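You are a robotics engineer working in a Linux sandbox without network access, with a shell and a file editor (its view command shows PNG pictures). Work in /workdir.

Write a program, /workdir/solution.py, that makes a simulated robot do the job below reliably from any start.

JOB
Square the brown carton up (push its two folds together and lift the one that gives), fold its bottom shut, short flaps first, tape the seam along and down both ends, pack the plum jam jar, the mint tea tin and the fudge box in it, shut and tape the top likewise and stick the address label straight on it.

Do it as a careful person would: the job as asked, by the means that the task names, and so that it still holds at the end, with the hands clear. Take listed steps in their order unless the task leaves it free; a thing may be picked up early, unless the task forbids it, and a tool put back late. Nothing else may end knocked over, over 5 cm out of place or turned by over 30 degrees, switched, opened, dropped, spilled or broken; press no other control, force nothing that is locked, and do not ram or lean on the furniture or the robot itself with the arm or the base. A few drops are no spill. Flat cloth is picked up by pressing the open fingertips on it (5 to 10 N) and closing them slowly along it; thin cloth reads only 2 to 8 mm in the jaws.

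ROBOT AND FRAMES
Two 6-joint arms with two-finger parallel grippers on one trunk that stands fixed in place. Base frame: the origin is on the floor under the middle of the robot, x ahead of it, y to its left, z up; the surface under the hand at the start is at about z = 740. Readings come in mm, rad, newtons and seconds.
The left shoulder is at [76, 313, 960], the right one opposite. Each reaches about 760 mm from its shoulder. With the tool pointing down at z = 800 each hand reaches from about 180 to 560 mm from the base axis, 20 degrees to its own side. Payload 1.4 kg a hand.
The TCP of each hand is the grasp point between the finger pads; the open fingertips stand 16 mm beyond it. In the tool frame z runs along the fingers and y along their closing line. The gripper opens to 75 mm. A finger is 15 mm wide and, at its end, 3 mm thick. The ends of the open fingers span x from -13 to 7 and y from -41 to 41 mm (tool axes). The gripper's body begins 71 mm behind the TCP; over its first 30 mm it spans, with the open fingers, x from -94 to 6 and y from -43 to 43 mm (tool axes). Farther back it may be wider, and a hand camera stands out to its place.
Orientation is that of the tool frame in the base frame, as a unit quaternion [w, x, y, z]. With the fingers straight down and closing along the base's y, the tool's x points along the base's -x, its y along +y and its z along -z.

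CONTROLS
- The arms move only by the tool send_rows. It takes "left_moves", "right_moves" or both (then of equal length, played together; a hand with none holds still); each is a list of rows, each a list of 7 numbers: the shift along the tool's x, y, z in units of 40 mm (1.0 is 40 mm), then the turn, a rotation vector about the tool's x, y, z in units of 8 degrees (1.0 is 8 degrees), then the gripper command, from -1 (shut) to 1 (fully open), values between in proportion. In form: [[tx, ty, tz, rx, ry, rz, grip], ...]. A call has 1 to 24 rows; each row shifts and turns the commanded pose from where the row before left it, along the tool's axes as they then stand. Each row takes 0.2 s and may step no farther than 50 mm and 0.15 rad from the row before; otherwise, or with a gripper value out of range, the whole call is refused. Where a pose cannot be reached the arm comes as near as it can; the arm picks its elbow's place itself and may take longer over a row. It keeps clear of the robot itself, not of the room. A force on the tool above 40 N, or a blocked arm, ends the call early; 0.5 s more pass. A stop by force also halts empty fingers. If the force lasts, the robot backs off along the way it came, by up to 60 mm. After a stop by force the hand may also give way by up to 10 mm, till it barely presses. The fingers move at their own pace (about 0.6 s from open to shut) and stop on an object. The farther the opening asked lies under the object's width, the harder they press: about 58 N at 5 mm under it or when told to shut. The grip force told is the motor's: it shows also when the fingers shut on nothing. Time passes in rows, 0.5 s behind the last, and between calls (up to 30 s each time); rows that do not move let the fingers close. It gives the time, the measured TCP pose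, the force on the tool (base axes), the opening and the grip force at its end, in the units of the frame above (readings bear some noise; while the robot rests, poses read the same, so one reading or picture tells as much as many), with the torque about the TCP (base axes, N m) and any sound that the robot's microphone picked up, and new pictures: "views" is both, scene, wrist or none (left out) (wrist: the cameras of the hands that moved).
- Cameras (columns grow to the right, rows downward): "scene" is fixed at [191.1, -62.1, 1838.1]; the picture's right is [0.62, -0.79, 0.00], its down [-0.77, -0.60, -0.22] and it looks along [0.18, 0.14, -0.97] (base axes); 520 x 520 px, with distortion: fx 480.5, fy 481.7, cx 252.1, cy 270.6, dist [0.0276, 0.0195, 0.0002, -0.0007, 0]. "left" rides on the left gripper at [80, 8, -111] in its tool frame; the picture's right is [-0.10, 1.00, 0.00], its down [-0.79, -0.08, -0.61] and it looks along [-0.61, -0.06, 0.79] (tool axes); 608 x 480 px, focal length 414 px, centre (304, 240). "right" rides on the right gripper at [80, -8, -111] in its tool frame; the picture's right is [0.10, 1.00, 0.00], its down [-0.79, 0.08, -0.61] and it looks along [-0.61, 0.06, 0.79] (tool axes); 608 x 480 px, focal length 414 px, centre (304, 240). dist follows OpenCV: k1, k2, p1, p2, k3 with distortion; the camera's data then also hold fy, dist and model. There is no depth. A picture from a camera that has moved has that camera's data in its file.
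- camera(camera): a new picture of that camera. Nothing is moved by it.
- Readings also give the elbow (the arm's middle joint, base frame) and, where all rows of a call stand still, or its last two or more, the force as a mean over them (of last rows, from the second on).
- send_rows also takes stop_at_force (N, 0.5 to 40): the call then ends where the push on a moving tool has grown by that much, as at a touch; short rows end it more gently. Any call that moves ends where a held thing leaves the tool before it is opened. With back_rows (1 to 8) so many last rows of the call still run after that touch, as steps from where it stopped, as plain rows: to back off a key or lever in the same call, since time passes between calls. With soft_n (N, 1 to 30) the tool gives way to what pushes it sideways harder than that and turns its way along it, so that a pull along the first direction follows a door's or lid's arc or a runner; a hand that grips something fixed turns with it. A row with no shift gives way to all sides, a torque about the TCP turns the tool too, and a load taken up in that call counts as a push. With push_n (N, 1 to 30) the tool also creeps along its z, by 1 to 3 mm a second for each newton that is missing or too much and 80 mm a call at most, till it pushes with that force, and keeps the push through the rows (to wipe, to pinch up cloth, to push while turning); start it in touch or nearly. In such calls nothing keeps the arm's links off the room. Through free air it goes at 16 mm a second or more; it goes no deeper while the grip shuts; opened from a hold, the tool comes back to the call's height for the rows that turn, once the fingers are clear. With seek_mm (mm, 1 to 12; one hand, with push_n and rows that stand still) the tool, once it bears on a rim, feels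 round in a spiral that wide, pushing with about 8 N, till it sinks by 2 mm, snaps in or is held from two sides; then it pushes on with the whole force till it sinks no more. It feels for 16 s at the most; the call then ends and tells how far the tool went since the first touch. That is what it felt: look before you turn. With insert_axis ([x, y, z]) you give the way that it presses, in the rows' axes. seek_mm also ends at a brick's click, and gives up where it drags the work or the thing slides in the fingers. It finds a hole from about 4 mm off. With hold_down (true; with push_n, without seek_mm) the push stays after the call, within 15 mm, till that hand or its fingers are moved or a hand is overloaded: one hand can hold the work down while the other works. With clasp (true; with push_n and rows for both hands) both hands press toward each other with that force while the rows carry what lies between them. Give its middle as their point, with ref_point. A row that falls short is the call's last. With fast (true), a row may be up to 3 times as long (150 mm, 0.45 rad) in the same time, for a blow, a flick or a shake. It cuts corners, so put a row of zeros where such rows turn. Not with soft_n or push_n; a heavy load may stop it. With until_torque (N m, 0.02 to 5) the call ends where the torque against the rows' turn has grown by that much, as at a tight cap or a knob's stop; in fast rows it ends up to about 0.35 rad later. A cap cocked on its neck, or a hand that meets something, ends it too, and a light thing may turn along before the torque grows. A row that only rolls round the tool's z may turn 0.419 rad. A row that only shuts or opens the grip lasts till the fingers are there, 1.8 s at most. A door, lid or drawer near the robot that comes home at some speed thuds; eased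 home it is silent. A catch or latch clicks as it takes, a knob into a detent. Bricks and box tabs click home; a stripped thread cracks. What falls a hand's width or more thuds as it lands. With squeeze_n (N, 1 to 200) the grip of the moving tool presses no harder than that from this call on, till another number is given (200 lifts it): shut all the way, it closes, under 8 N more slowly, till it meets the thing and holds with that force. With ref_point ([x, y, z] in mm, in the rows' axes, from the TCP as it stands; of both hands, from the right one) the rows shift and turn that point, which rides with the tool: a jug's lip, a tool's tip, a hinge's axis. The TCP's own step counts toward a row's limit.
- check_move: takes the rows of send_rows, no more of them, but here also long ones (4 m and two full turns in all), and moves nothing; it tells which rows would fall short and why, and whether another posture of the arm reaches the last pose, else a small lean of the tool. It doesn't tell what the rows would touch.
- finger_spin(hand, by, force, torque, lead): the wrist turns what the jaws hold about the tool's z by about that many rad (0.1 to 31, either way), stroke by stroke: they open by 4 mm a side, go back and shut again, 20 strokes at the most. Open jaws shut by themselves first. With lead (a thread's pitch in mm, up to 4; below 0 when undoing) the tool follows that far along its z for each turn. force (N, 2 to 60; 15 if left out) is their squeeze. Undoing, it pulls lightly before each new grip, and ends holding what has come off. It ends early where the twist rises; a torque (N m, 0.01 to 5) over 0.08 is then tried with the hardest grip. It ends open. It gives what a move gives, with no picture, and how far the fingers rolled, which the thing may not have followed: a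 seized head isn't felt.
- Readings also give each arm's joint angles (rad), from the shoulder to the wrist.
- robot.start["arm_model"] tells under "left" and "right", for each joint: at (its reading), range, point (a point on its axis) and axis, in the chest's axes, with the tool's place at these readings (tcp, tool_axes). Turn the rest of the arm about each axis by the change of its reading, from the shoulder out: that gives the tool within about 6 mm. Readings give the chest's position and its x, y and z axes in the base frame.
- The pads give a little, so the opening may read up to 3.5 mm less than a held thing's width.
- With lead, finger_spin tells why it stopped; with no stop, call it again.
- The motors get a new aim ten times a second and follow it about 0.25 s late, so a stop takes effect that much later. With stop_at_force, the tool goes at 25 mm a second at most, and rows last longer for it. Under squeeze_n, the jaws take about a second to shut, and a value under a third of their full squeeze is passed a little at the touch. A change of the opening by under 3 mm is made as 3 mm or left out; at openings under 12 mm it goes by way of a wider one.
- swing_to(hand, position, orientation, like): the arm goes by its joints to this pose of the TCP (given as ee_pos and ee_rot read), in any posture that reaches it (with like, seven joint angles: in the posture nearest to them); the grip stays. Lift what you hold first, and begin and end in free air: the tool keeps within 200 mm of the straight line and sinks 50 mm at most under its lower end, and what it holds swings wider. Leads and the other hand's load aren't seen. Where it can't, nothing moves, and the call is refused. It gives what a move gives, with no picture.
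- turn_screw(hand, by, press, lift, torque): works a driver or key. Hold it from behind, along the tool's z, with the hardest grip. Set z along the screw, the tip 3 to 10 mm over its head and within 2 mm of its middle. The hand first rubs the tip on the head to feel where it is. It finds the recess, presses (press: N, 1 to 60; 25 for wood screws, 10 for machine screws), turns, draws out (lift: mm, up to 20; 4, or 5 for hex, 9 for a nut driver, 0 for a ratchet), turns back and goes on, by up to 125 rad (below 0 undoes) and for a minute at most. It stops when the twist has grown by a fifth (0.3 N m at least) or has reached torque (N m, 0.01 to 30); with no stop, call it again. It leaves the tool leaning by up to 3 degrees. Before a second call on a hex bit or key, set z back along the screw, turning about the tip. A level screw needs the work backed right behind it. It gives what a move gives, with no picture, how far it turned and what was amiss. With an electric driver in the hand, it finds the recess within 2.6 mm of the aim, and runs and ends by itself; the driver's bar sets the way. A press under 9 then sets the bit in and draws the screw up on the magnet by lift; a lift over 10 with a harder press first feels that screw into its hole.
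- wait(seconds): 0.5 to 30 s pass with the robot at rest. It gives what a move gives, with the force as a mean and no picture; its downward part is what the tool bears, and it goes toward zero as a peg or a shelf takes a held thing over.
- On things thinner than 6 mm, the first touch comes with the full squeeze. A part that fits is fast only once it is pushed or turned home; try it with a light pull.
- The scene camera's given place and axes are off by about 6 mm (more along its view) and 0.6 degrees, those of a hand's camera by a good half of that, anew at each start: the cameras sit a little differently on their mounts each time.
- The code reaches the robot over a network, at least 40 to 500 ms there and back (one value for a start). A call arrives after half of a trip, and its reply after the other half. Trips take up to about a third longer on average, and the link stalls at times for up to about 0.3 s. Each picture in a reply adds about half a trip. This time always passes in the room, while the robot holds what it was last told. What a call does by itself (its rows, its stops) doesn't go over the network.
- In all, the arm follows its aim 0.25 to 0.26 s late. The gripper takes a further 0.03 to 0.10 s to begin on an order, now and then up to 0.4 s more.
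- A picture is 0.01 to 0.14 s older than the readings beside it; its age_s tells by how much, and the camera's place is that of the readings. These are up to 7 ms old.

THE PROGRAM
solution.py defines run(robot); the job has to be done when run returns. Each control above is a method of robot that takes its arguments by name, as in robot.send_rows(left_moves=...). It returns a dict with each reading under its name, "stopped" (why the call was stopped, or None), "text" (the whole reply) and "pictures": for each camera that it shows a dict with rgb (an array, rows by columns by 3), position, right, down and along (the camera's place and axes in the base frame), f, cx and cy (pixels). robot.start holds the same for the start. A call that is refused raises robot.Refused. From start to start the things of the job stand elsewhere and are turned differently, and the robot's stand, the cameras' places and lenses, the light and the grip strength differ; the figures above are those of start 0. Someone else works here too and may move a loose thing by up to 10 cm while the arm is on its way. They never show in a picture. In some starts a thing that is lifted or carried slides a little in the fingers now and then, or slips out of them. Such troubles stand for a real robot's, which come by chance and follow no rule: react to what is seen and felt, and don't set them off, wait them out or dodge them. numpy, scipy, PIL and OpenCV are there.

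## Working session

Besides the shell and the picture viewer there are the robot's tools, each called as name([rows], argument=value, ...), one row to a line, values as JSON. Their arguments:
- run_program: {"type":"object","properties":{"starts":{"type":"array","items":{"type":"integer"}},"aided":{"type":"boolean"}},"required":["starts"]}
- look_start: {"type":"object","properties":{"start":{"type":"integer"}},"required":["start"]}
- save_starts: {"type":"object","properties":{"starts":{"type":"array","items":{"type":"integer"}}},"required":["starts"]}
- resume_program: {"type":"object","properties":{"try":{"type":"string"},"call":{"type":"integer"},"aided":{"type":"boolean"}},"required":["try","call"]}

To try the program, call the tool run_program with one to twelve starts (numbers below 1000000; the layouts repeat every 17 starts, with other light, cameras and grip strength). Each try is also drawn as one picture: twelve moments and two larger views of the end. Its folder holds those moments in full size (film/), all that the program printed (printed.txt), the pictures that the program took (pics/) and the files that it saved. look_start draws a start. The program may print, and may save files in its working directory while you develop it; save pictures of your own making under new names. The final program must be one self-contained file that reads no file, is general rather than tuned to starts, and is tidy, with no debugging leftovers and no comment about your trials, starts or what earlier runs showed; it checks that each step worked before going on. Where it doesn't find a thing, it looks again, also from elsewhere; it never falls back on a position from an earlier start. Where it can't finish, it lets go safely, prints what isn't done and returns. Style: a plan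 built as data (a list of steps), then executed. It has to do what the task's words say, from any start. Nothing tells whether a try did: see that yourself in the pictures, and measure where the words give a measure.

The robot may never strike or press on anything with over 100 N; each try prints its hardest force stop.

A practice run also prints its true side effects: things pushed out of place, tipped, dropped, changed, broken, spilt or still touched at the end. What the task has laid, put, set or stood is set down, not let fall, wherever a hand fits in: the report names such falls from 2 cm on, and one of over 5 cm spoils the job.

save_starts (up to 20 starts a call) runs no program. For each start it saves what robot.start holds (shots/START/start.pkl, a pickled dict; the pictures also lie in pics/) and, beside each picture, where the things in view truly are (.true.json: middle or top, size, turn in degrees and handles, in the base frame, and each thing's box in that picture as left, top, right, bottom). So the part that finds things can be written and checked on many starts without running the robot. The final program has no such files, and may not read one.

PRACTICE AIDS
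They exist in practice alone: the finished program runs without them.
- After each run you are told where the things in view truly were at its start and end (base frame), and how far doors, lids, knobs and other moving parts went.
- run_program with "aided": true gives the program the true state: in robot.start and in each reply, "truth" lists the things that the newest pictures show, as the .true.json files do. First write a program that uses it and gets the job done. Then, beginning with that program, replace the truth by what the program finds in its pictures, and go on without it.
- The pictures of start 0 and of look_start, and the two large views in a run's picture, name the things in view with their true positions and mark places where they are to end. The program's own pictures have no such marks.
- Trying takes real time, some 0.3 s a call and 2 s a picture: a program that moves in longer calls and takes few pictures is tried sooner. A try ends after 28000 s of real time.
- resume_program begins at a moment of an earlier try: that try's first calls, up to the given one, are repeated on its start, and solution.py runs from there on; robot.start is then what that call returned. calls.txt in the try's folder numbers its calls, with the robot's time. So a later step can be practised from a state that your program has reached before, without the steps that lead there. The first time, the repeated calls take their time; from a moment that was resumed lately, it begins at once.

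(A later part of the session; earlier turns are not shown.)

```bash
cd /workdir && cat src/kin.py src/cam.py src/body.py
```

```text
import collections
import contextlib
import itertools
import re

import cv2
import numpy as np
from scipy.ndimage import uniform_filter
from scipy.spatial.transform import Rotation

# ---------------------------------------------------------------- geometry (mm, degrees)

X, Y, Z = np.eye(3)
HANDS = ("left", "right")
OTHER = {"left": "right", "right": "left"}
FINGERS_DOWN = np.diag([-1.0, 1.0, -1.0])


class Failed(Exception):
    """A step could not be done."""


class Blocked(Failed):
    """No free way was found; nothing has moved."""


def can(plan, *args):
    with contextlib.suppress(Failed):
        plan(*args)
        return True
    return False


def vec(*a):
    return np.array(a, float)


def norm(v):
    return np.linalg.norm(v, axis=-1)


def unit(v):
    v = np.asarray(v, float)
    return v / norm(v)[..., None]


def sin(deg):
    return np.sin(np.radians(deg))


def cos(deg):
    return np.cos(np.radians(deg))


def bearing(v):
    return np.degrees(np.arctan2(v[1], v[0]))


def wrap(deg, period=360.0):
    return (deg + period / 2) % period - period / 2


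def about(k, rad):
    """Rotation matrices about the k-th axis."""
    c, s = np.cos(rad), np.sin(rad)
    i, j = (k + 1) % 3, (k + 2) % 3
    R = np.zeros(np.shape(rad) + (3, 3))
    R[..., k, k] = 1
    R[..., i, i] = R[..., j, j] = c
    R[..., i, j], R[..., j, i] = -s, s
    return R


def rx(deg):
    return about(0, np.radians(deg))


def ry(deg):
    return about(1, np.radians(deg))


def rz(deg):
    return about(2, np.radians(deg))


def rotvec(R):
    return np.degrees(Rotation.from_matrix(R).as_rotvec())


def from_rotvec(deg):
    return Rotation.from_rotvec(np.radians(deg)).as_matrix()


def pose(p=(0, 0, 0), R=np.eye(3)):
    p = np.asarray(p, float)
    T = np.zeros(np.broadcast_shapes(p.shape[:-1], R.shape[:-2]) + (4, 4))
    T[..., :3, :3], T[..., :3, 3], T[..., 3, 3] = R, p, 1
    return T


def flat(x, y, yaw=0.0, z=0.0):
    return pose(np.stack(np.broadcast_arrays(x, y, z), -1), rz(yaw))


def inv(T):
    return np.linalg.inv(T)


def apply(T, p):
    return np.asarray(p, float) @ T[:3, :3].T + T[:3, 3]


def shifted(T, d):
    return pose(T[..., :3, 3] + d, T[..., :3, :3])


def blend(A, B, s):
    return pose(A[:3, 3] * (1 - s) + B[:3, 3] * s,
                A[:3, :3] @ from_rotvec(s * rotvec(A[:3, :3].T @ B[:3, :3])))


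def gap(A, B):
    """Distance and angle between two poses."""
    return norm(A[:3, 3] - B[:3, 3]), norm(rotvec(A[:3, :3].T @ B[:3, :3]))


def turned(R):
    return pose((0, 0, 0), R)


def axes_zx(z, x):
    z = unit(z)
    x = unit(x - z * np.sum(x * z, -1, keepdims=True))
    return np.stack([x, np.cross(z, x), z], -1)


def down(yaw=0.0, lean=0.0, roll=0.0):
    """Fingers down; lean swings the tips towards yaw, roll turns the hand about its fingers."""
    return rz(yaw) @ ry(-np.asarray(lean)) @ rz(roll) @ FINGERS_DOWN


def grid(*values):
    """All combinations of the values, one array for each."""
    return np.array(list(itertools.product(*values)), float).T


def nearest(options, wish, scale=1.0):
    return options[np.argsort(norm((options - wish) * scale), kind="stable")]


# ---------------------------------------------------------------- arm model (joints in rad)

SIDE = {"left": -1.0, "right": 1.0}
LOW = vec(-2.583, -1.536, 0.035, -1.536, 0.035, -2.059)
HIGH = vec(3.019, 2.059, 3.054, 1.536, 3.107, 2.059)
STIFFNESS = vec(80, 80, 80, 10, 10, 10)
UPPER, FORE, FORE_UP, WRIST, REACH, CRANK = 264.0, 245.0, 60.0, 74.0, 166.3, 44.0
TOOL_AT_ZERO = np.column_stack([-Z, Y, X])
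BASE_SHIFT = {hand: np.zeros(3) for hand in HANDS}  # set by the calibration


def arm_base(hand):
    return vec(60.0, -300.0 * SIDE[hand], 960.0) + BASE_SHIFT[hand]


def chain(hand, q):
    """Tool pose, a point on each joint's axis, and each axis."""
    s, q = SIDE[hand], np.moveaxis(q, -1, 0)
    R1 = about(2, s * q[0])
    shoulder = arm_base(hand) + R1 @ (20.0 * X)
    elbow = shoulder + R1 @ about(1, q[1]) @ (UPPER * Z)
    pitch = q[1] + q[2] - np.pi / 2
    wrist = elbow + R1 @ about(1, pitch) @ vec(FORE, 0, FORE_UP)
    R4 = R1 @ about(1, pitch + q[3])
    centre = wrist + R4 @ (WRIST * X)
    R = R4 @ about(2, -s * (q[4] - np.pi / 2)) @ about(0, s * q[5]) @ TOOL_AT_ZERO
    across = R1[..., 1]
    points = np.stack([0 * centre + arm_base(hand), shoulder, elbow, wrist, centre, centre], -2)
    axes = np.stack([s * R1[..., 2], across, across, across, -s * R4[..., 2], s * R[..., 2]], -2)
    return pose(centre + R @ vec(CRANK, 0, REACH), R), points, axes


def fk(hand, q):
    return chain(hand, q)[0]


def ik(hand, T):
    """Joint angles of the elbow-up posture; beyond reach the elbow comes out straight."""
    s, R = SIDE[hand], T[..., :3, :3]
    w = T[..., :3, 3] - R @ vec(CRANK, 0, REACH) - arm_base(hand)
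    a = np.arctan2(w[..., 1], w[..., 0])
    M = about(2, -a) @ R @ TOOL_AT_ZERO.T
    pitch = np.arctan2(-M[..., 2, 0], M[..., 0, 0])
    pitch = pitch + 2 * np.pi * (pitch < -np.pi / 2)
    r = norm(w[..., :2]) - 20.0 - WRIST * np.cos(pitch)
    h = w[..., 2] + WRIST * np.sin(pitch)
    d, fore = np.hypot(r, h), np.hypot(FORE, FORE_UP)
    q2 = np.arctan2(r, h) - np.arccos(np.clip((UPPER**2 + d * d - fore**2) / (2 * UPPER * d), -1, 1))
    q3 = np.arccos(np.clip((d * d - UPPER**2 - fore**2) / (2 * UPPER * fore), -1, 1)) + np.arctan2(FORE_UP, FORE)
    return np.stack([s * a, q2, q3, pitch - q2 - q3 + np.pi / 2,
                     np.pi / 2 - s * np.arcsin(np.clip(M[..., 1, 0], -1, 1)),
                     s * np.arctan2(-M[..., 1, 2], M[..., 1, 1])], -1)


def margin(q):
    """How far the joints stand inside their ranges and the arm's stretch."""
    return np.minimum(np.minimum(q - LOW, HIGH - q).min(-1), q[..., 2] - 0.45)


def torques(hand, q, force, point):
    _, p, a = chain(hand, q)
    lever = (np.asarray(point)[..., None, :] - p) / 1000.0
    return np.sum(a * np.cross(lever, np.asarray(force)[..., None, :]), -1)


def give(hand, T, direction):
    """By how many mm the fingertips yield to a newton."""
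    return 1000 * np.sum(torques(hand, ik(hand, T), direction, T[..., :3, 3]) ** 2 / STIFFNESS, -1)


def loaded(hand, T, force, point=(-3.0, 0.0, 16.0)):
    """The aim with which the soft arm stands at T while it exerts force at a point of the tool."""
    q = ik(hand, T)
    return fk(hand, q + torques(hand, q, force, T[..., :3, :3] @ point + T[..., :3, 3]) / STIFFNESS)

# ---------------------------------------------------------------- cameras


JAW_OUTLINE = ((8, 18, 3), (-12, 18, 3), (8, -52, 24), (-96, -52, 24))


class View:
    """One picture with the camera that took it."""

    def __init__(self, pic):
        self.rgb = np.asarray(pic["rgb"])
        self.K = np.array([[pic["f"], 0, pic["cx"]], [0, pic.get("fy", pic["f"]), pic["cy"]], [0, 0, 1.0]])
        self.dist = np.array(pic.get("dist", np.zeros(5)), float)
        u, _, vt = np.linalg.svd(np.column_stack([pic["right"], pic["down"], pic["along"]]))
        self.T = pose(pic["position"], u @ vt)
        self.hand = self.tint = None
        self.mask = np.ones(self.rgb.shape[:2], np.uint8)  # 0 where the robot is in the way

    def mask_points(self, points):
        cv2.fillConvexPoly(self.mask, cv2.convexHull(self.project(points).astype(np.int32)), 0)

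    def mask_jaws(self, opening, pad=4.0):
        for s in (1, -1):
            corners = [(x, s * (opening / 2 + y), z) for x, z, thick in JAW_OUTLINE for y in (-pad, thick + pad)]
            self.mask_points(apply(self.T @ inv(self.held), corners) - pad * self.T[:3, 1])
        self.mask[-105:] = 0

    def mask_balls(self, balls):
        for ball, (x, y, depth) in zip(balls, apply(inv(self.T), balls[:, :3])):
            if depth > 0.6 * np.hypot(x, y):
                radius = self.K[0, 0] * (ball[3] + 5) * norm(vec(x, y, depth)) / depth**2
                cv2.circle(self.mask, self.project(ball[:3]).astype(int).tolist(), int(radius), 0, -1)

    def project(self, pts):
        c = apply(inv(self.T), pts)
        z = np.maximum(c[..., 2], 1.0)
        x, y = c[..., 0] / z, c[..., 1] / z
        k1, k2, p1, p2, k3 = self.dist
        r2 = np.minimum(x * x + y * y, 1.5)
        g = 1 + r2 * (k1 + r2 * (k2 + r2 * k3))
        xd = x * g + 2 * p1 * x * y + p2 * (r2 + 2 * x * x)
        yd = y * g + p1 * (r2 + 2 * y * y) + 2 * p2 * x * y
        return np.stack([self.K[0, 0] * xd + self.K[0, 2] - 0.5, self.K[1, 1] * yd + self.K[1, 2] - 0.5], -1)

    def rays(self, px):
        px = np.asarray(px, float)
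        n = cv2.undistortPoints((px + 0.5).reshape(-1, 1, 2), self.K, self.dist).reshape(px.shape)
        return np.concatenate([n, np.ones(px.shape[:-1] + (1,))], -1) @ self.T[:3, :3].T

    def on_level(self, px, z):
        d = self.rays(px)
        return self.T[:3, 3] + d * ((z - self.T[2, 3]) / d[..., 2])[..., None]

    def sample(self, pts, img=None, border=0):
        px = self.project(pts).astype(np.float32)
        return cv2.remap(self.rgb if img is None else img, px[..., 0], px[..., 1], cv2.INTER_LINEAR,
                         borderValue=border)

# ---------------------------------------------------------------- shapes and clearance

TABLE = 740.0
OPEN = 75.0
TIP = vec(-3.0, 0.0, 16.0)
TOE = vec(5.0, 0.0, 15.0)  # the corner of the fingers' ends on the camera's side
FINGERTIP = np.array([  # x, y beyond the pad, z, radius
    [-10, 1.5, 13, 3], [4, 1.5, 13, 3], [-15, 3, 4, 4], [-6, 3, 4, 4], [3, 3, 4, 4]], float)
FINGER = np.array([
    [-22, 5, -7, 6], [-11, 5, -7, 6], [1, 5, -7, 6], [-33, 8, -21, 8], [-17, 8, -21, 8], [-1, 8, -21, 8],
    [-50, 10, -37, 10], [-27, 10, -37, 10], [-3, 10, -37, 10], [-86, 12, -54, 13], [-60, 12, -54, 13],
    [-33, 12, -54, 13], [-6, 12, -54, 13], [3, 20, -54, 5], [3, 15, -38, 4]], float)
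PALM = np.array([[x, y, -72, 15] for x in (-83, -46, -9) for y in (-31, 0, 31)]
                + [[x, y, -62, 6] for x in (-90, 2) for y in (-39, 39)] + [[-84, 0, -94, 16], [-44, 0, -105, 31], [-44, 0, -135, 31], [-44, 0, -168, 31]]
                + [[x, 0, -118, 7] for x in (0, 20, 40, 60)] + [[85, 0, -116, 18]], float)
N_TIP, N_FINGER = 2 * len(FINGERTIP), 2 * (len(FINGERTIP) + len(FINGER))
LINK_RADII = vec(38, 36, 30, 36, 36, 32, 32, 34, 38, 42, 48, 40, 40, 50, 50)
NOTHING = np.zeros((0, 4))


YAW, LEAN, TWIST = grid(range(-180, 180, 15), range(0, 91, 10), range(-180, 180, 20))
YAW, LEAN, TWIST = (a[(LEAN > 0) | (YAW == 0)] for a in (YAW, LEAN, TWIST))
ATTITUDES = down(YAW, LEAN, TWIST - YAW)


def tip_at(p, R):
    """The tool pose that puts the middle of the fingers' ends at p."""
    return pose(np.asarray(p, float) - R @ TIP, R)


def overhang(normal, R):
    """How far the corners of the shut fingers' ends stand out against a surface's normal."""
    return np.sum(np.abs(np.sum(R * normal[..., None], -2)) * vec(9, 3, 0), -1, keepdims=True)


def touch_at(p, normal, R):
    """The tool pose in which the shut fingers' ends just touch a surface at p."""
    return tip_at(p + normal * overhang(normal, R), R)


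def toes(p, towards, slant, lean, side):
    """Poses with the toe at p, the fingers' flat slanting towards a direction, and the fingers leaning across it."""
    R = axes_zx(towards * sin(slant)[:, None] - Z * cos(slant)[:, None], side[:, None] * np.cross(Z, towards)) @ ry(-lean)
    return pose(p - R @ TOE, R)


def hand_balls(opening):
    jaws = [(part + vec(0, opening / 2, 0, 0)) * vec(1, s, 1, 1) for part in (FINGERTIP, FINGER) for s in (1, -1)]
    return np.vstack(jaws + [PALM])


def placed(T, balls):
    p = balls[:, :3] @ np.swapaxes(T[..., :3, :3], -1, -2) + T[..., None, :3, 3]
    return np.concatenate([p, np.broadcast_to(balls[:, 3:], p.shape[:-1] + (1,))], -1)


def body(hand, q, opening, load=NOTHING):
    """Spheres round the fingertips, the fingers, the hand, the arm and the load, in this order."""
    T, p, a = chain(hand, q)
    p, a = np.moveaxis(p, -2, 0), np.moveaxis(a, -2, 0)
    ahead = -SIDE[hand] * a[4]
    pts = [p[4] + ahead * 50, p[4] + ahead * 72, (p[3] + p[4]) / 2, p[3] + a[3] * 15, p[3] - a[3] * 15]
    pts += [p[3] + (p[2] - p[3]) * s for s in (0.15, 0.32, 0.5, 0.7, 0.85, 1.0)]
    pts += [p[2] + (p[1] - p[2]) * s for s in (0.3, 0.6, 1.0)] + [p[0] - 40 * Z]
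    pts = np.stack(pts, -2)
    links = np.concatenate([pts, np.broadcast_to(LINK_RADII[:, None], pts.shape[:-1] + (1,))], -1)
    return np.concatenate([placed(T, hand_balls(opening)), links, placed(T, load)], -2)


def bulky(balls):
    """The robot keeps its arms' links farther from each other than they need to be."""
    return balls + np.where(balls[..., 3:] < 30, 4, 28) * vec(0, 0, 0, 1)


class Box:
    def __init__(self, T, size):
        self.T, self.half = T, np.asarray(size, float) / 2

    def distance(self, balls):
        d = np.abs((balls[..., :3] - self.T[:3, 3]) @ self.T[:3, :3]) - self.half
        return (norm(np.maximum(d, 0)) + np.minimum(d.max(-1), 0) - balls[..., 3]).min(-1)

    def hides(self, points, eye):
        start, d = apply(inv(self.T), points), (eye - points) @ self.T[:3, :3] + 1e-9
        near, far = np.sort([(-self.half - start) / d, (self.half - start) / d], 0)
        return np.maximum(near.max(-1), 3 / norm(d)) < np.minimum(far.min(-1), 1)


class Cylinder(Box):
    def distance(self, balls):
        p = (balls[..., :3] - self.T[:3, 3]) @ self.T[:3, :3]
        d = np.stack([norm(p[..., :2]), np.abs(p[..., 2])], -1) - self.half[1:]
        return (norm(np.maximum(d, 0)) + np.minimum(d.max(-1), 0) - balls[..., 3]).min(-1)


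class Balls:
    def __init__(self, balls):
        self.balls = balls

    def distance(self, balls):
        a, b = balls[..., :3], self.balls[:, :3]
        squared = np.sum(a * a, -1)[..., None] + np.sum(b * b, -1) - 2 * a @ b.T
        return ((np.sqrt(np.maximum(squared, 0)) - self.balls[:, 3]).min(-1) - balls[..., 3]).min(-1)

    def hides(self, points, eye):
        d, centres = unit(points - eye), self.balls[:, :3] - eye
        depth = np.clip(d @ centres.T, 0, norm(points - eye)[:, None] - 3)
        return (norm(centres - depth[..., None] * d[:, None]) < self.balls[:, 3]).any(-1)


class Chest(Box):
    """The plate that carries the arms; their own mounts do not count against it."""

    def __init__(self):
        super().__init__(pose((59, 0, 860)), (238, 840, 72))

    def distance(self, balls):
        return super().distance(balls + (balls[..., 3:] == LINK_RADII[-1]) * vec(0, 0, 500, 0))


def standing(T, size, foot=TABLE):
    """A box that stands where T does."""
    return Box(pose((T[0, 3], T[1, 3], foot + size[2] / 2), T[:3, :3]), size)


def clearance(balls, shapes):
    return np.min([s.distance(balls) for s in shapes] + [np.full(balls.shape[:-2], 999.0)], 0)


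LATTICE = grid(np.linspace(-1, 1, 7), (-1, 1), np.linspace(-1, 1, 4)).T
CHEST = Chest()
TABLETOP = Box(pose((500, 0, TABLE - 100)), (3000, 3000, 200))


# ---------------------------------------------------------------- paths

def between(a, b, step=0.04):
    return np.linspace(a, b, int(np.abs(b - a).max() / step) + 2)


def find_path(start, goal, room, rng):
    """Joint waypoints from start to goal; room tells for postures how much clearance they have to spare."""
    ends = np.minimum(room(np.array([start, goal])), 0) - 1.5

    def free(a, b):
        q = between(a, b)
        allowed = [slack * np.clip(1.5 - np.abs(q - end).max(1) / 0.25, 0, 1) for end, slack in zip((start, goal), ends)]
        return np.all(room(q) >= np.minimum(*allowed))

    trees = [[(start, None)], [(goal, None)]]
    path = [start, goal] if free(start, goal) else None
    for n in range(2500):
        if path:
            break
        grown, far = trees[n % 2], trees[1 - n % 2]
        aim = start + (goal - start) * rng.random() + rng.normal(0, 0.25 + n / 1500, 6) - vec(0, 0.2, 0.1, 0, 0, 0)
        near = min(grown, key=lambda node: norm(node[0] - aim))
        aim = near[0] + (aim - near[0]) * min(1, rng.uniform(0.15, 0.9) / norm(aim - near[0]))
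        aim = np.clip(aim, np.maximum(LOW, vec(-9, -9, 0.5, -9, -9, -9)) + 0.12, HIGH - 0.12)
        if not free(near[0], aim):
            continue
        grown.append((aim, near))
        meet = min(far, key=lambda node: norm(node[0] - aim))
        if free(aim, meet[0]):
            halves = [[], []]
            for half, node in zip(halves, (grown[-1], meet)[::-1 if n % 2 else 1]):
                while node:
                    half.append(node[0])
                    node = node[1]
            path = halves[0][::-1] + halves[1]
    if not path:
        raise Blocked("no free way for the arm")
    short = [path[0]]
    while len(path) > 1:
        path = path[next((k for k in range(len(path) - 1, 1, -1) if free(path[0], path[k])), 1):]
        short.append(path[0])
    return short
```

```bash
cd /workdir && cat src/arm.py src/carton.py src/fit.py
```

```text
# ---------------------------------------------------------------- moving the arms

FRICTION_LAG = np.radians([0.25, 0.55, 0.54, 0.45, 0.42, 0.32])
ROWS_PER_CALL = 24
CAMERA_PLACE = vec(80, 0, -111)
SIGHT_ANGLE = 21.0
PARKED = vec(-0.42, -0.41, 2.02, 1.15, 0.81, -1.05)
UNLOADED = 0.0, np.zeros(3)


class Arm:
    """One arm. Its aim and pose are true ones; its command is in terms of the motors' readings."""

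    def __init__(self, hand, reply):
        self.hand = hand
        self.offset = np.zeros(6)
        self.mount = np.eye(4)
        self.trim = np.zeros(6)
        self.opening = OPEN
        self.holds, self.load, self.weight = False, NOTHING, UNLOADED
        self.read(reply)
        self.halt()

    def read(self, reply):
        self.reading = np.array(reply[self.hand + "_joint angles"])[[0, 1, 3, 4, 5, 6]]
        self.width = reply[self.hand + "_grip_width"]

    def halt(self):
        """After a stop the command is about where the arm stands."""
        self.command, self.aim, self.unsure = fk(self.hand, self.reading), self.pose, True
        self.heading = np.zeros(6)

    def recalibrate(self, offset, mount, shift):
        aim, command = ik(self.hand, self.aim) - self.offset, ik(self.hand, self.command)
        self.offset, self.mount, BASE_SHIFT[self.hand] = offset, mount, shift
        self.aim, self.command = fk(self.hand, aim + offset), fk(self.hand, command)

    @property
    def q(self):
        return self.reading + self.offset

    @property
    def pose(self):
        return fk(self.hand, self.q)

    @property
    def tip(self):
        return apply(self.pose, TIP)

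    def balls(self):
        return body(self.hand, self.q, self.width, self.load)

    def effort(self, point=TIP):
        """The force that the arm exerts at a point of the tool, from how far it trails its aim."""
        arms = np.array([torques(self.hand, self.q, f, apply(self.pose, point)) for f in np.eye(3)]).T
        weight = 1 / (STIFFNESS * FRICTION_LAG)
        lag = ik(self.hand, self.aim) - self.q
        return np.linalg.lstsq(arms * weight[:, None], lag * STIFFNESS * weight, rcond=None)[0]

    def weigh(self):
        weight, middle = self.weight
        self.weight = weight + np.clip(self.effort(middle)[2], -weight / 2, weight / 2), middle

    def learn(self, share):
        """In free air, take a share of what the joints fall short into the coming commands."""
        short = ik(self.hand, self.aim) - self.q
        if np.abs(short).max() < 0.06:
            self.trim = np.clip(self.trim + share * short, -0.06, 0.06)

    def rows(self, aims, openings):
        """The rows that lead through the aims, leaning against the joints' friction."""
        rows = []
        for T, self.opening in zip(aims, openings):
            q = ik(self.hand, T)
            self.heading = np.clip(self.heading + (q - ik(self.hand, self.aim)) / 0.0015, -1, 1)
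            sag = torques(self.hand, q, self.weight[0] * Z, apply(T, self.weight[1])) / STIFFNESS
            order = q - self.offset + self.heading * FRICTION_LAG + self.trim + sag
            command = fk(self.hand, np.clip(order, LOW + 0.01, HIGH - 0.01))
            command = blend(self.command, command, 1 / max(*(gap(self.command, command) / vec(49, 8.5)), 1))
            D = inv(self.command) @ command
            rows.append([*(D[:3, 3] / 40).tolist(), *(rotvec(D[:3, :3]) / 8).tolist(), 2 * self.opening / OPEN - 1])
            self.command, self.aim = command, T
        return rows


class Body:
    """Both arms, the cameras, and what is known to stand in the way."""

    def __init__(self, robot):
        self.robot = robot
        self.arms = {h: Arm(h, robot.start) for h in HANDS}
        self.things = {"table": [TABLETOP]}
        self.rng = np.random.default_rng(0)
        self.worth = 0.0
        self.tints, self.scene_error = {}, np.eye(4)

    def call(self, name, **args):
        reply = getattr(self.robot, name)(**args)
        if "left_joint angles" in reply:
            for arm in self.arms.values():
                arm.read(reply)
        return reply

    def shapes(self, but=()):
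        return [CHEST] + [s for name, parts in self.things.items() if name not in but for s in parts]

    def move(self, step=25.0, turn=6.0, hold=0, opening=None, ramp=False, squeeze=None, **paths):
        """Lead one hand or both straight through their poses; with ramp the opening changes in step with them."""
        paths = {h: np.reshape(p, (-1, 4, 4)) for h, p in paths.items()}
        aims = {h: [self.arms[h].aim] for h in paths}
        for k in range(len(next(iter(paths.values())))):
            n = int(max(np.max(gap(aims[h][-1], paths[h][k]) / vec(step, turn)) for h in paths) - 1e-3) + 1
            for h in paths:
                aims[h] += [blend(aims[h][-1], paths[h][k], i / n) for i in range(1, n + 1)]
        openings = {}
        for h in paths:
            shares = np.minimum(np.arange(1, len(aims[h]) + hold) / (len(aims[h]) - 1 if ramp else 1), 1)
            openings[h] = self.arms[h].opening + shares * (0 if opening is None else opening - self.arms[h].opening)
            aims[h] = aims[h][1:] + aims[h][-1:] * hold
            if margin(ik(h, np.array(aims[h]))).min() < -0.1:
                raise Failed(f"the {h} arm cannot reach")
        extra = {"squeeze_n": squeeze} if squeeze else {}
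        done = 0
        while done < len(aims[h]):
            rows = {h + "_moves": self.arms[h].rows(aims[h][done:done + ROWS_PER_CALL], openings[h][done:].tolist()) for h in paths}
            reply, played = self.call("send_rows", **rows, **extra), ROWS_PER_CALL
            if reply["stopped"] or opening is None and "out of reach" in reply["text"]:
                for h in paths:
                    self.arms[h].halt()
                brushed = re.search(r"row (\d+).*left the tool", reply["stopped"] or "")
                if not brushed or any(self.arms[h].holds for h in paths):
                    raise Failed(reply["stopped"] or "the arm fell short of its way")
                played = int(brushed[1])
            done += played

    def grasp(self, hand, narrowest, widest, what, away, squeeze=200):
        """Shut the hand on a thing of a known width; having missed it, open and go away."""
        arm, opening = self.arms[hand], self.arms[hand].opening
        if not narrowest < self.grip(hand, 0, squeeze) < widest:
            self.release(hand, opening, away)
            raise Failed(f"the fingers missed {what}")
        arm.holds = True

    def grip(self, hand, opening, squeeze=200):
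        arm, before = self.arms[hand], np.inf
        self.move(opening=opening, squeeze=squeeze, hold=1, **{hand: arm.aim})
        while squeeze < 200 and arm.width < before - 1:
            before = arm.width
            self.call("wait", seconds=0.5)
        return arm.width

    def release(self, hand, opening, *away):
        """Open the hand and withdraw it. Opening under load shifts the command, so it is set anew afterwards."""
        arm = self.arms[hand]
        arm.holds, arm.load, arm.weight = False, NOTHING, UNLOADED
        self.move(hold=1, **{hand: arm.aim})
        self.grip(hand, opening)
        self.move(step=20, **{hand: away})
        self.swing(hand, ik(hand, arm.aim))

    def ease(self, **goals):
        """In free air, go in stages, each of which makes up for what the one before fell short."""
        starts = {h: self.arms[h].aim for h in goals}
        for share in (0.45, 0.75, 1):
            self.move(step=10, hold=1, **{h: blend(starts[h], T, share) for h, T in goals.items()})
            for h in goals:
                self.arms[h].learn(0.7)

    def swing(self, hand, q):
        """Go by the joints, which also makes the command exactly known."""
        arm = self.arms[hand]
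        order = np.clip(q - arm.offset, LOW + 0.05, HIGH - 0.05)
        T = fk(hand, order)
        self.call("swing_to", hand=hand, position=(T[:3, 3] - BASE_SHIFT[hand]).tolist(),
                  like=np.insert(order, 2, 0).tolist(),
                  orientation=np.roll(Rotation.from_matrix(T[:3, :3]).as_quat(), 1).tolist())
        arm.command, arm.aim, arm.unsure = T, fk(hand, order + arm.offset), False

    def room(self, hand, q, opening, but=(), touching=(), holding=(), load=None, other=None, near=(), avoid=()):
        """The clearance of postures from the things, the other arm and the shapes to avoid.

        The fingers may be holding some things, and their tips touching some things and the shapes in near.
        """
        balls = body(hand, q, opening, self.arms[hand].load if load is None else load)
        shapes = [*self.shapes((*but, *touching, *holding)), *avoid]
        arms = [] if "arm" in but else [Balls(bulky(self.arms[OTHER[hand]].balls() if other is None else other))]
        lean = balls[..., N_TIP:, :].copy()
        lean[..., :N_FINGER - N_TIP, 3] -= 9
        return np.min([clearance(balls, shapes), clearance(bulky(balls), arms),
                       clearance(lean, [*near, *(s for n in touching for s in self.things[n])]),
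                       clearance(balls[..., N_FINGER:, :], [s for n in holding for s in self.things[n]])], 0)

    def travel(self, hand, T, opening=None, but=(), step=40.0):
        """Go to a pose by a free way."""
        arm = self.arms[hand]
        widths = {arm.width, arm.width if opening is None else opening}
        start = ik(hand, arm.aim)
        path = find_path(start, ik(hand, T),
                         lambda q: np.min([self.room(hand, q, w, but) for w in widths], 0) - 18, self.rng)
        q = np.vstack([between(a, b, 0.02)[1:] for a, b in zip(path, path[1:])])
        poses, aims = fk(hand, q), [arm.aim]
        for A, B in zip(poses, poses[1:]):
            if np.max(gap(aims[-1], B) / vec(step, step / 6)) > 1:
                aims.append(A)
        self.move(step=42, turn=7, hold=1, opening=opening, **{hand: aims[1:] + [T]})
        if not arm.unsure:
            arm.learn(0.6)
        elif self.room(hand, arm.q, arm.width) > 15:
            self.swing(hand, ik(hand, T))

    def look(self, camera):
        """A picture of a hand's camera or of the scene's, placed where the camera truly is."""
        view = View(self.call("camera", camera=camera)["pictures"][camera])
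        view.tint = self.tints.get(camera)
        if camera in HANDS:
            arm = self.arms[camera]
            view.hand, view.reading = camera, arm.reading
            view.held = inv(shifted(fk(camera, arm.reading), -BASE_SHIFT[camera])) @ view.T
            view.T = arm.pose @ view.held @ arm.mount
            view.mask_jaws(arm.width)
        else:
            view.T = self.scene_error @ view.T
            view.mask_points(apply(CHEST.T, LATTICE * CHEST.half))
        for hand in set(HANDS) - {camera}:
            view.mask_balls(self.arms[hand].balls())
        return view

    def choose(self, hand, paths, opening, cost=0.0, want=15.0, also=None, avoid=None, **how):
        """Of the paths (options by poses) the one that the arm does with most to spare, and its worth.

        The worth is 0 less the cost where there is plenty of reach and room, and under -5 where either is lacking.
        For each pose, also may list shapes that only the fingertips are to touch, and avoid those that nothing is to.
        """
        q = ik(hand, paths)
        reach = margin(q - self.arms[hand].offset).min(-1)
        hope = np.minimum(reach, 0.3) / 0.3 - 1 - cost - 10 * (reach < 0.09)
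        order, best = np.argsort(-hope), (None, -5.01)
        for part in np.array_split(order, len(order) // 250 + 1):
            worth = hope[part]
            for k in np.argsort(np.arange(q.shape[1])[::-1] % 3, kind="stable"):
                part, worth = part[worth > best[1]], worth[worth > best[1]]
                if len(part):
                    room = self.room(hand, q[part, k], opening, near=also[k] if also else (), avoid=avoid[k] if avoid else (), **how)
                    worth = np.minimum(worth, hope[part] + 2 * np.minimum(room, want) / want - 2 - 5 * (room < 0))
            if len(part):
                best = max(best, (part[worth.argmax()], worth.max()), key=lambda option: option[1])
        return best

    def best(self, hand, paths, *args, **how):
        k, worth = self.choose(hand, paths, *args, **how) if len(paths) else (None, -9)
        if worth < -5:
            raise Failed(f"no room or reach for the {hand} hand")
        self.worth += worth
        return paths[k]

    def best_of(self, plan, options, enough=None):
        """Of the plans that can be made for the options (or of the first so many), the one with most to spare."""
        before, rated = self.worth, []
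        for option in options:
            self.worth = before
            with contextlib.suppress(Failed):
                made = plan(*option)
                rated.append((self.worth, made))
            if len(rated) == enough:
                break
        if not rated:
            raise Failed("no room or reach for the hands")
        self.worth, made = max(rated, key=lambda option: option[0])
        return made

    def best_place(self, places, plan, enough=12):
        return self.best_of(lambda *place: (plan(vec(*place)), vec(*place)), places, enough)[1]

    def feel_down(self, **poses):
        """Set the fingertips down from above their poses; gives the poses at the height where they landed."""
        self.ease(**{h: shifted(T, 8 * Z) for h, T in poses.items()})
        self.move(step=4, hold=1, **{h: [T, loaded(h, shifted(T, -2 * Z), -2.5 * Z, TOE)] for h, T in poses.items()})
        return {h: shifted(T, Z * (apply(self.arms[h].pose, TOE) - apply(T, TOE))) for h, T in poses.items()}

    def look_at(self, hand, target, distance, yaw=None, dip=55.0, roll=0.0, opening=OPEN, but=()):
        """A picture of the target from about that far, looking along yaw and down by dip."""
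        if yaw is None:
            yaw = bearing(target - arm_base(hand))
        far, turn, tilt, twist = grid((0.85, 1, 1.2), range(-60, 61, 15), range(-24, 25, 12), range(-60, 61, 30))
        R = down(yaw + turn, 90 - dip - tilt, roll + twist) @ ry(SIGHT_ANGLE)
        sight = down(yaw + turn, 90 - dip - tilt)[:, :, 2]
        eye = target - sight * (distance * far)[:, None]
        poses = pose(eye - R @ CAMERA_PLACE, R)
        line = np.linspace(eye, target, 8, axis=1)[:, :-1]
        hidden = Balls(self.arms[OTHER[hand]].balls()).distance(np.concatenate([line, line[..., :1] * 0 + 50], -1)) < 0
        cost = np.abs(turn) / 90 + np.abs(tilt) / 50 + np.abs(twist) / 100 + 2 * np.abs(far - 1) + 2 * hidden
        T, = self.best(hand, poses[:, None], opening, cost, want=35, but=but)
        self.travel(hand, T, opening, but)
        return self.look(hand)

    def park(self, hand):
        """Take a hand out of the way, to where its camera still sees the work."""
        self.travel(hand, fk(hand, PARKED))

    def reach(self, poses, opening):
        """Bring both hands to their poses, first the one whose way is free."""
        openings = opening if isinstance(opening, dict) else dict.fromkeys(poses, opening)
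        try:
            for hand, T in poses.items():
                self.travel(hand, T, openings[hand])
        except Blocked:
            self.park(list(poses)[-1])
            for hand, T in poses.items():
                self.travel(hand, T, openings[hand])

    def need_room(self, boxes, spare, but=()):
        points = np.vstack([apply(b.T, LATTICE * b.half) for b in boxes])
        room = clearance(np.c_[points, np.zeros(len(points))], self.shapes(("table", "carton", *but)))
        if room < spare:
            raise Failed("no room for the carton")
        self.worth += min(room, 40) / 40 - 1

    def need_table(self, *points):
        if min(cv2.pointPolygonTest(self.table, (p[0], p[1]), True) for p in points) < 12:
            raise Failed("too near the table's edge")

# ---------------------------------------------------------------- the carton's shape

LONG, SHORT, BOARD, FLAP = 220.0, 150.0, 3.5, 76.0
WALL_LENGTH = vec(LONG, SHORT, LONG, SHORT)
HALF_DEPTH = vec(50.5, 47.0, 50.5, 47.0)
LYING = np.column_stack([-Y, Z, -X])


def panel_frames(shear, flaps):
    """Frames of the four walls, then of the upper and the lower flaps: x along the hinge, y inward, z outward."""
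    shear, flaps = np.asarray(shear, float)[..., None], np.asarray(flaps, float)
    across = vec(-1, 0, 1, 0) * SHORT / 2
    walls = flat(vec(0, 1, 0, -1) * LONG / 2 + across * cos(shear), across * sin(shear),
                 vec(0, 0, 180, 180) + vec(0, 1, 0, 1) * shear)
    upper = walls @ pose(HALF_DEPTH[:, None] * Z, rx(-flaps[..., :4]))
    lower = walls @ turned(ry(180)) @ pose(HALF_DEPTH[:, None] * Z, rx(-flaps[..., 4:]))
    return np.concatenate(np.broadcast_arrays(walls, upper, lower), -3)


def lying_pose(place, shear):
    """The carton's frame when it lies on the wall whose middle is at place (x, y, yaw), its bottom to the robot."""
    offset = np.stack(np.broadcast_arrays(0.0, -SHORT / 2 * cos(shear), TABLE + BOARD + SHORT / 2 * sin(shear)), -1)
    return flat(*place) @ pose(offset, LYING)


class Carton:
    """Walls 0 and 2 are the long ones. Flaps 0 to 3 are at the end being worked on; 0 degrees is open, 90 shut."""

    def __init__(self, T, shear=90.0, flaps=(0,) * 8):
        self.T, self.shear, self.flaps = T, shear, np.array(flaps, float)

    @property
    def taped(self):
        return self.flaps[4:].min() > 60

    def frames(self):
        return self.T @ panel_frames(self.shear, self.flaps)

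    def shapes(self, but=()):
        parts = [((0, -BOARD / 2, 0), (a, BOARD, 2 * h)) for a, h in zip(WALL_LENGTH, HALF_DEPTH)]
        parts += [((0, -BOARD / 2, FLAP / 2), (a - 2 * BOARD, BOARD, FLAP)) for a in np.tile(WALL_LENGTH, 2)]
        return [Box(F @ pose(p), size) for k, (F, (p, size)) in enumerate(zip(self.frames(), parts)) if k not in but]

    def base(self):
        """Place (x, y, yaw) of the wall that the lying carton rests on."""
        return vec(*self.frames()[0, :2, 3], bearing(-self.T[:3, 2]))

# ---------------------------------------------------------------- fitting outlines to pictures

def edge_map(view):
    """For each pixel, the strength and (doubled) direction of the edge there."""
    lab = cv2.cvtColor(view.rgb.astype(np.float32) / 255, cv2.COLOR_RGB2LAB)
    lab = cv2.GaussianBlur(lab, (0, 0), 0.9)
    gx, gy = (cv2.Sobel(lab, -1, *d) / 8 for d in ((1, 0), (0, 1)))
    power = np.sum(gx * gx + gy * gy, -1)
    floor = (0.4 + 2 * np.median(np.sqrt(power))) ** 2
    turn = np.dstack([np.sum(gx * gx - gy * gy, -1), 2 * np.sum(gx * gy, -1)])
    edges = turn / (power + floor + 0.45 * np.sqrt(power * floor) + 1e-6)[..., None]
    ridge = np.sqrt(power / cv2.dilate(power + 1e-6, np.ones((5, 5))))
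    return edges * (ridge * view.mask)[..., None]


def loop(points):
    """The segments of a closed line."""
    points = np.asarray(points, float)
    return np.stack([points, np.roll(points, -1, -2)], -2)


def rectangle(a, b, z=0.0):
    return np.array([(-a / 2, -b / 2, z), (a / 2, -b / 2, z), (a / 2, b / 2, z), (-a / 2, b / 2, z)])


def circle(radius, z=0.0, n=20):
    a = np.arange(n) * 360 / n
    return np.c_[radius * cos(a), radius * sin(a), np.full(n, z)]


def carried(T, points):
    """Points of a frame, for one pose or many."""
    points = np.asarray(points, float)
    moved = points.reshape(-1, 3) @ np.swapaxes(T[..., :3, :3], -1, -2) + T[..., None, :3, 3]
    return moved.reshape(T.shape[:-2] + points.shape)


def in_sight(view, points, covers):
    px = view.project(points).round().astype(int)
    h, w = view.rgb.shape[:2]
    seen = (apply(inv(view.T), points)[:, 2] > 40) & (px.min(1) > 2) & (px[:, 0] < w - 3) & (px[:, 1] < h - 3)
    seen[seen] = view.mask[px[seen, 1], px[seen, 0]] > 0
    for shape in covers:
        seen &= ~shape.hides(points, view.T[:3, 3])
    return seen


def fit_outline(views, outline, guess, spread, covers=lambda x: (), rounds=14, tries=250):
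    """The parameters for which outline's segments lie best on the pictures' edges, and how well (0 to 1)."""
    rng, mean, cov = np.random.default_rng(1), np.array(guess, float), np.diag(np.square(spread))
    first = outline(mean[None])[0]
    count = (norm(first[:, 1] - first[:, 0]) / 7).astype(int) + 1
    which = np.repeat(np.arange(len(count)), count)
    along = np.concatenate([(np.arange(n) + 0.5) / n for n in count])[:, None]
    maps = [edge_map(v) for v in views]
    for n in range(rounds + 1):
        x = rng.multivariate_normal(mean, cov, tries * (4 if n == 0 else 1)) if n < rounds else mean[None]
        x[0] = mean
        ends = outline(x)[:, which]
        points = ends[..., 0, :] * (1 - along) + ends[..., 1, :] * along
        tangents = unit(ends[0, :, 1] - ends[0, :, 0])
        score, total, hiding = np.zeros(len(x)), 0, covers(mean)
        for view, edges in zip(views, maps):
            seen = in_sight(view, points[0], hiding)
            if seen.sum() < 3:
                continue
            px = view.project(points[:, seen]).astype(np.float32)
            d = view.project(points[0, seen] + tangents[seen]) - px[0]
            blur = np.clip(0.3 * np.median(px.std(0)), 0.6, 6.0)
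            found = cv2.remap(cv2.GaussianBlur(edges, (0, 0), blur), px[..., 0], px[..., 1], cv2.INTER_LINEAR)
            normal = np.c_[d[:, 1] ** 2 - d[:, 0] ** 2, -2 * d[:, 0] * d[:, 1]] / (np.sum(d * d, 1)[:, None] + 1e-9)
            score += np.sum(found * normal, (1, 2))
            total += seen.sum()
        if total < 10:
            return mean, 0.0
        score = score / total - 0.002 * np.sum(((x - guess) / spread) ** 2, 1) * (n < rounds)
        if n < rounds:
            best = x[np.argsort(-score)[:tries // 10]]
            cov = 0.75 * (best - best.mean(0)).T @ (best - best.mean(0)) / len(best) + 0.25 * cov
            mean = best.mean(0)
    return mean, score[0]
```

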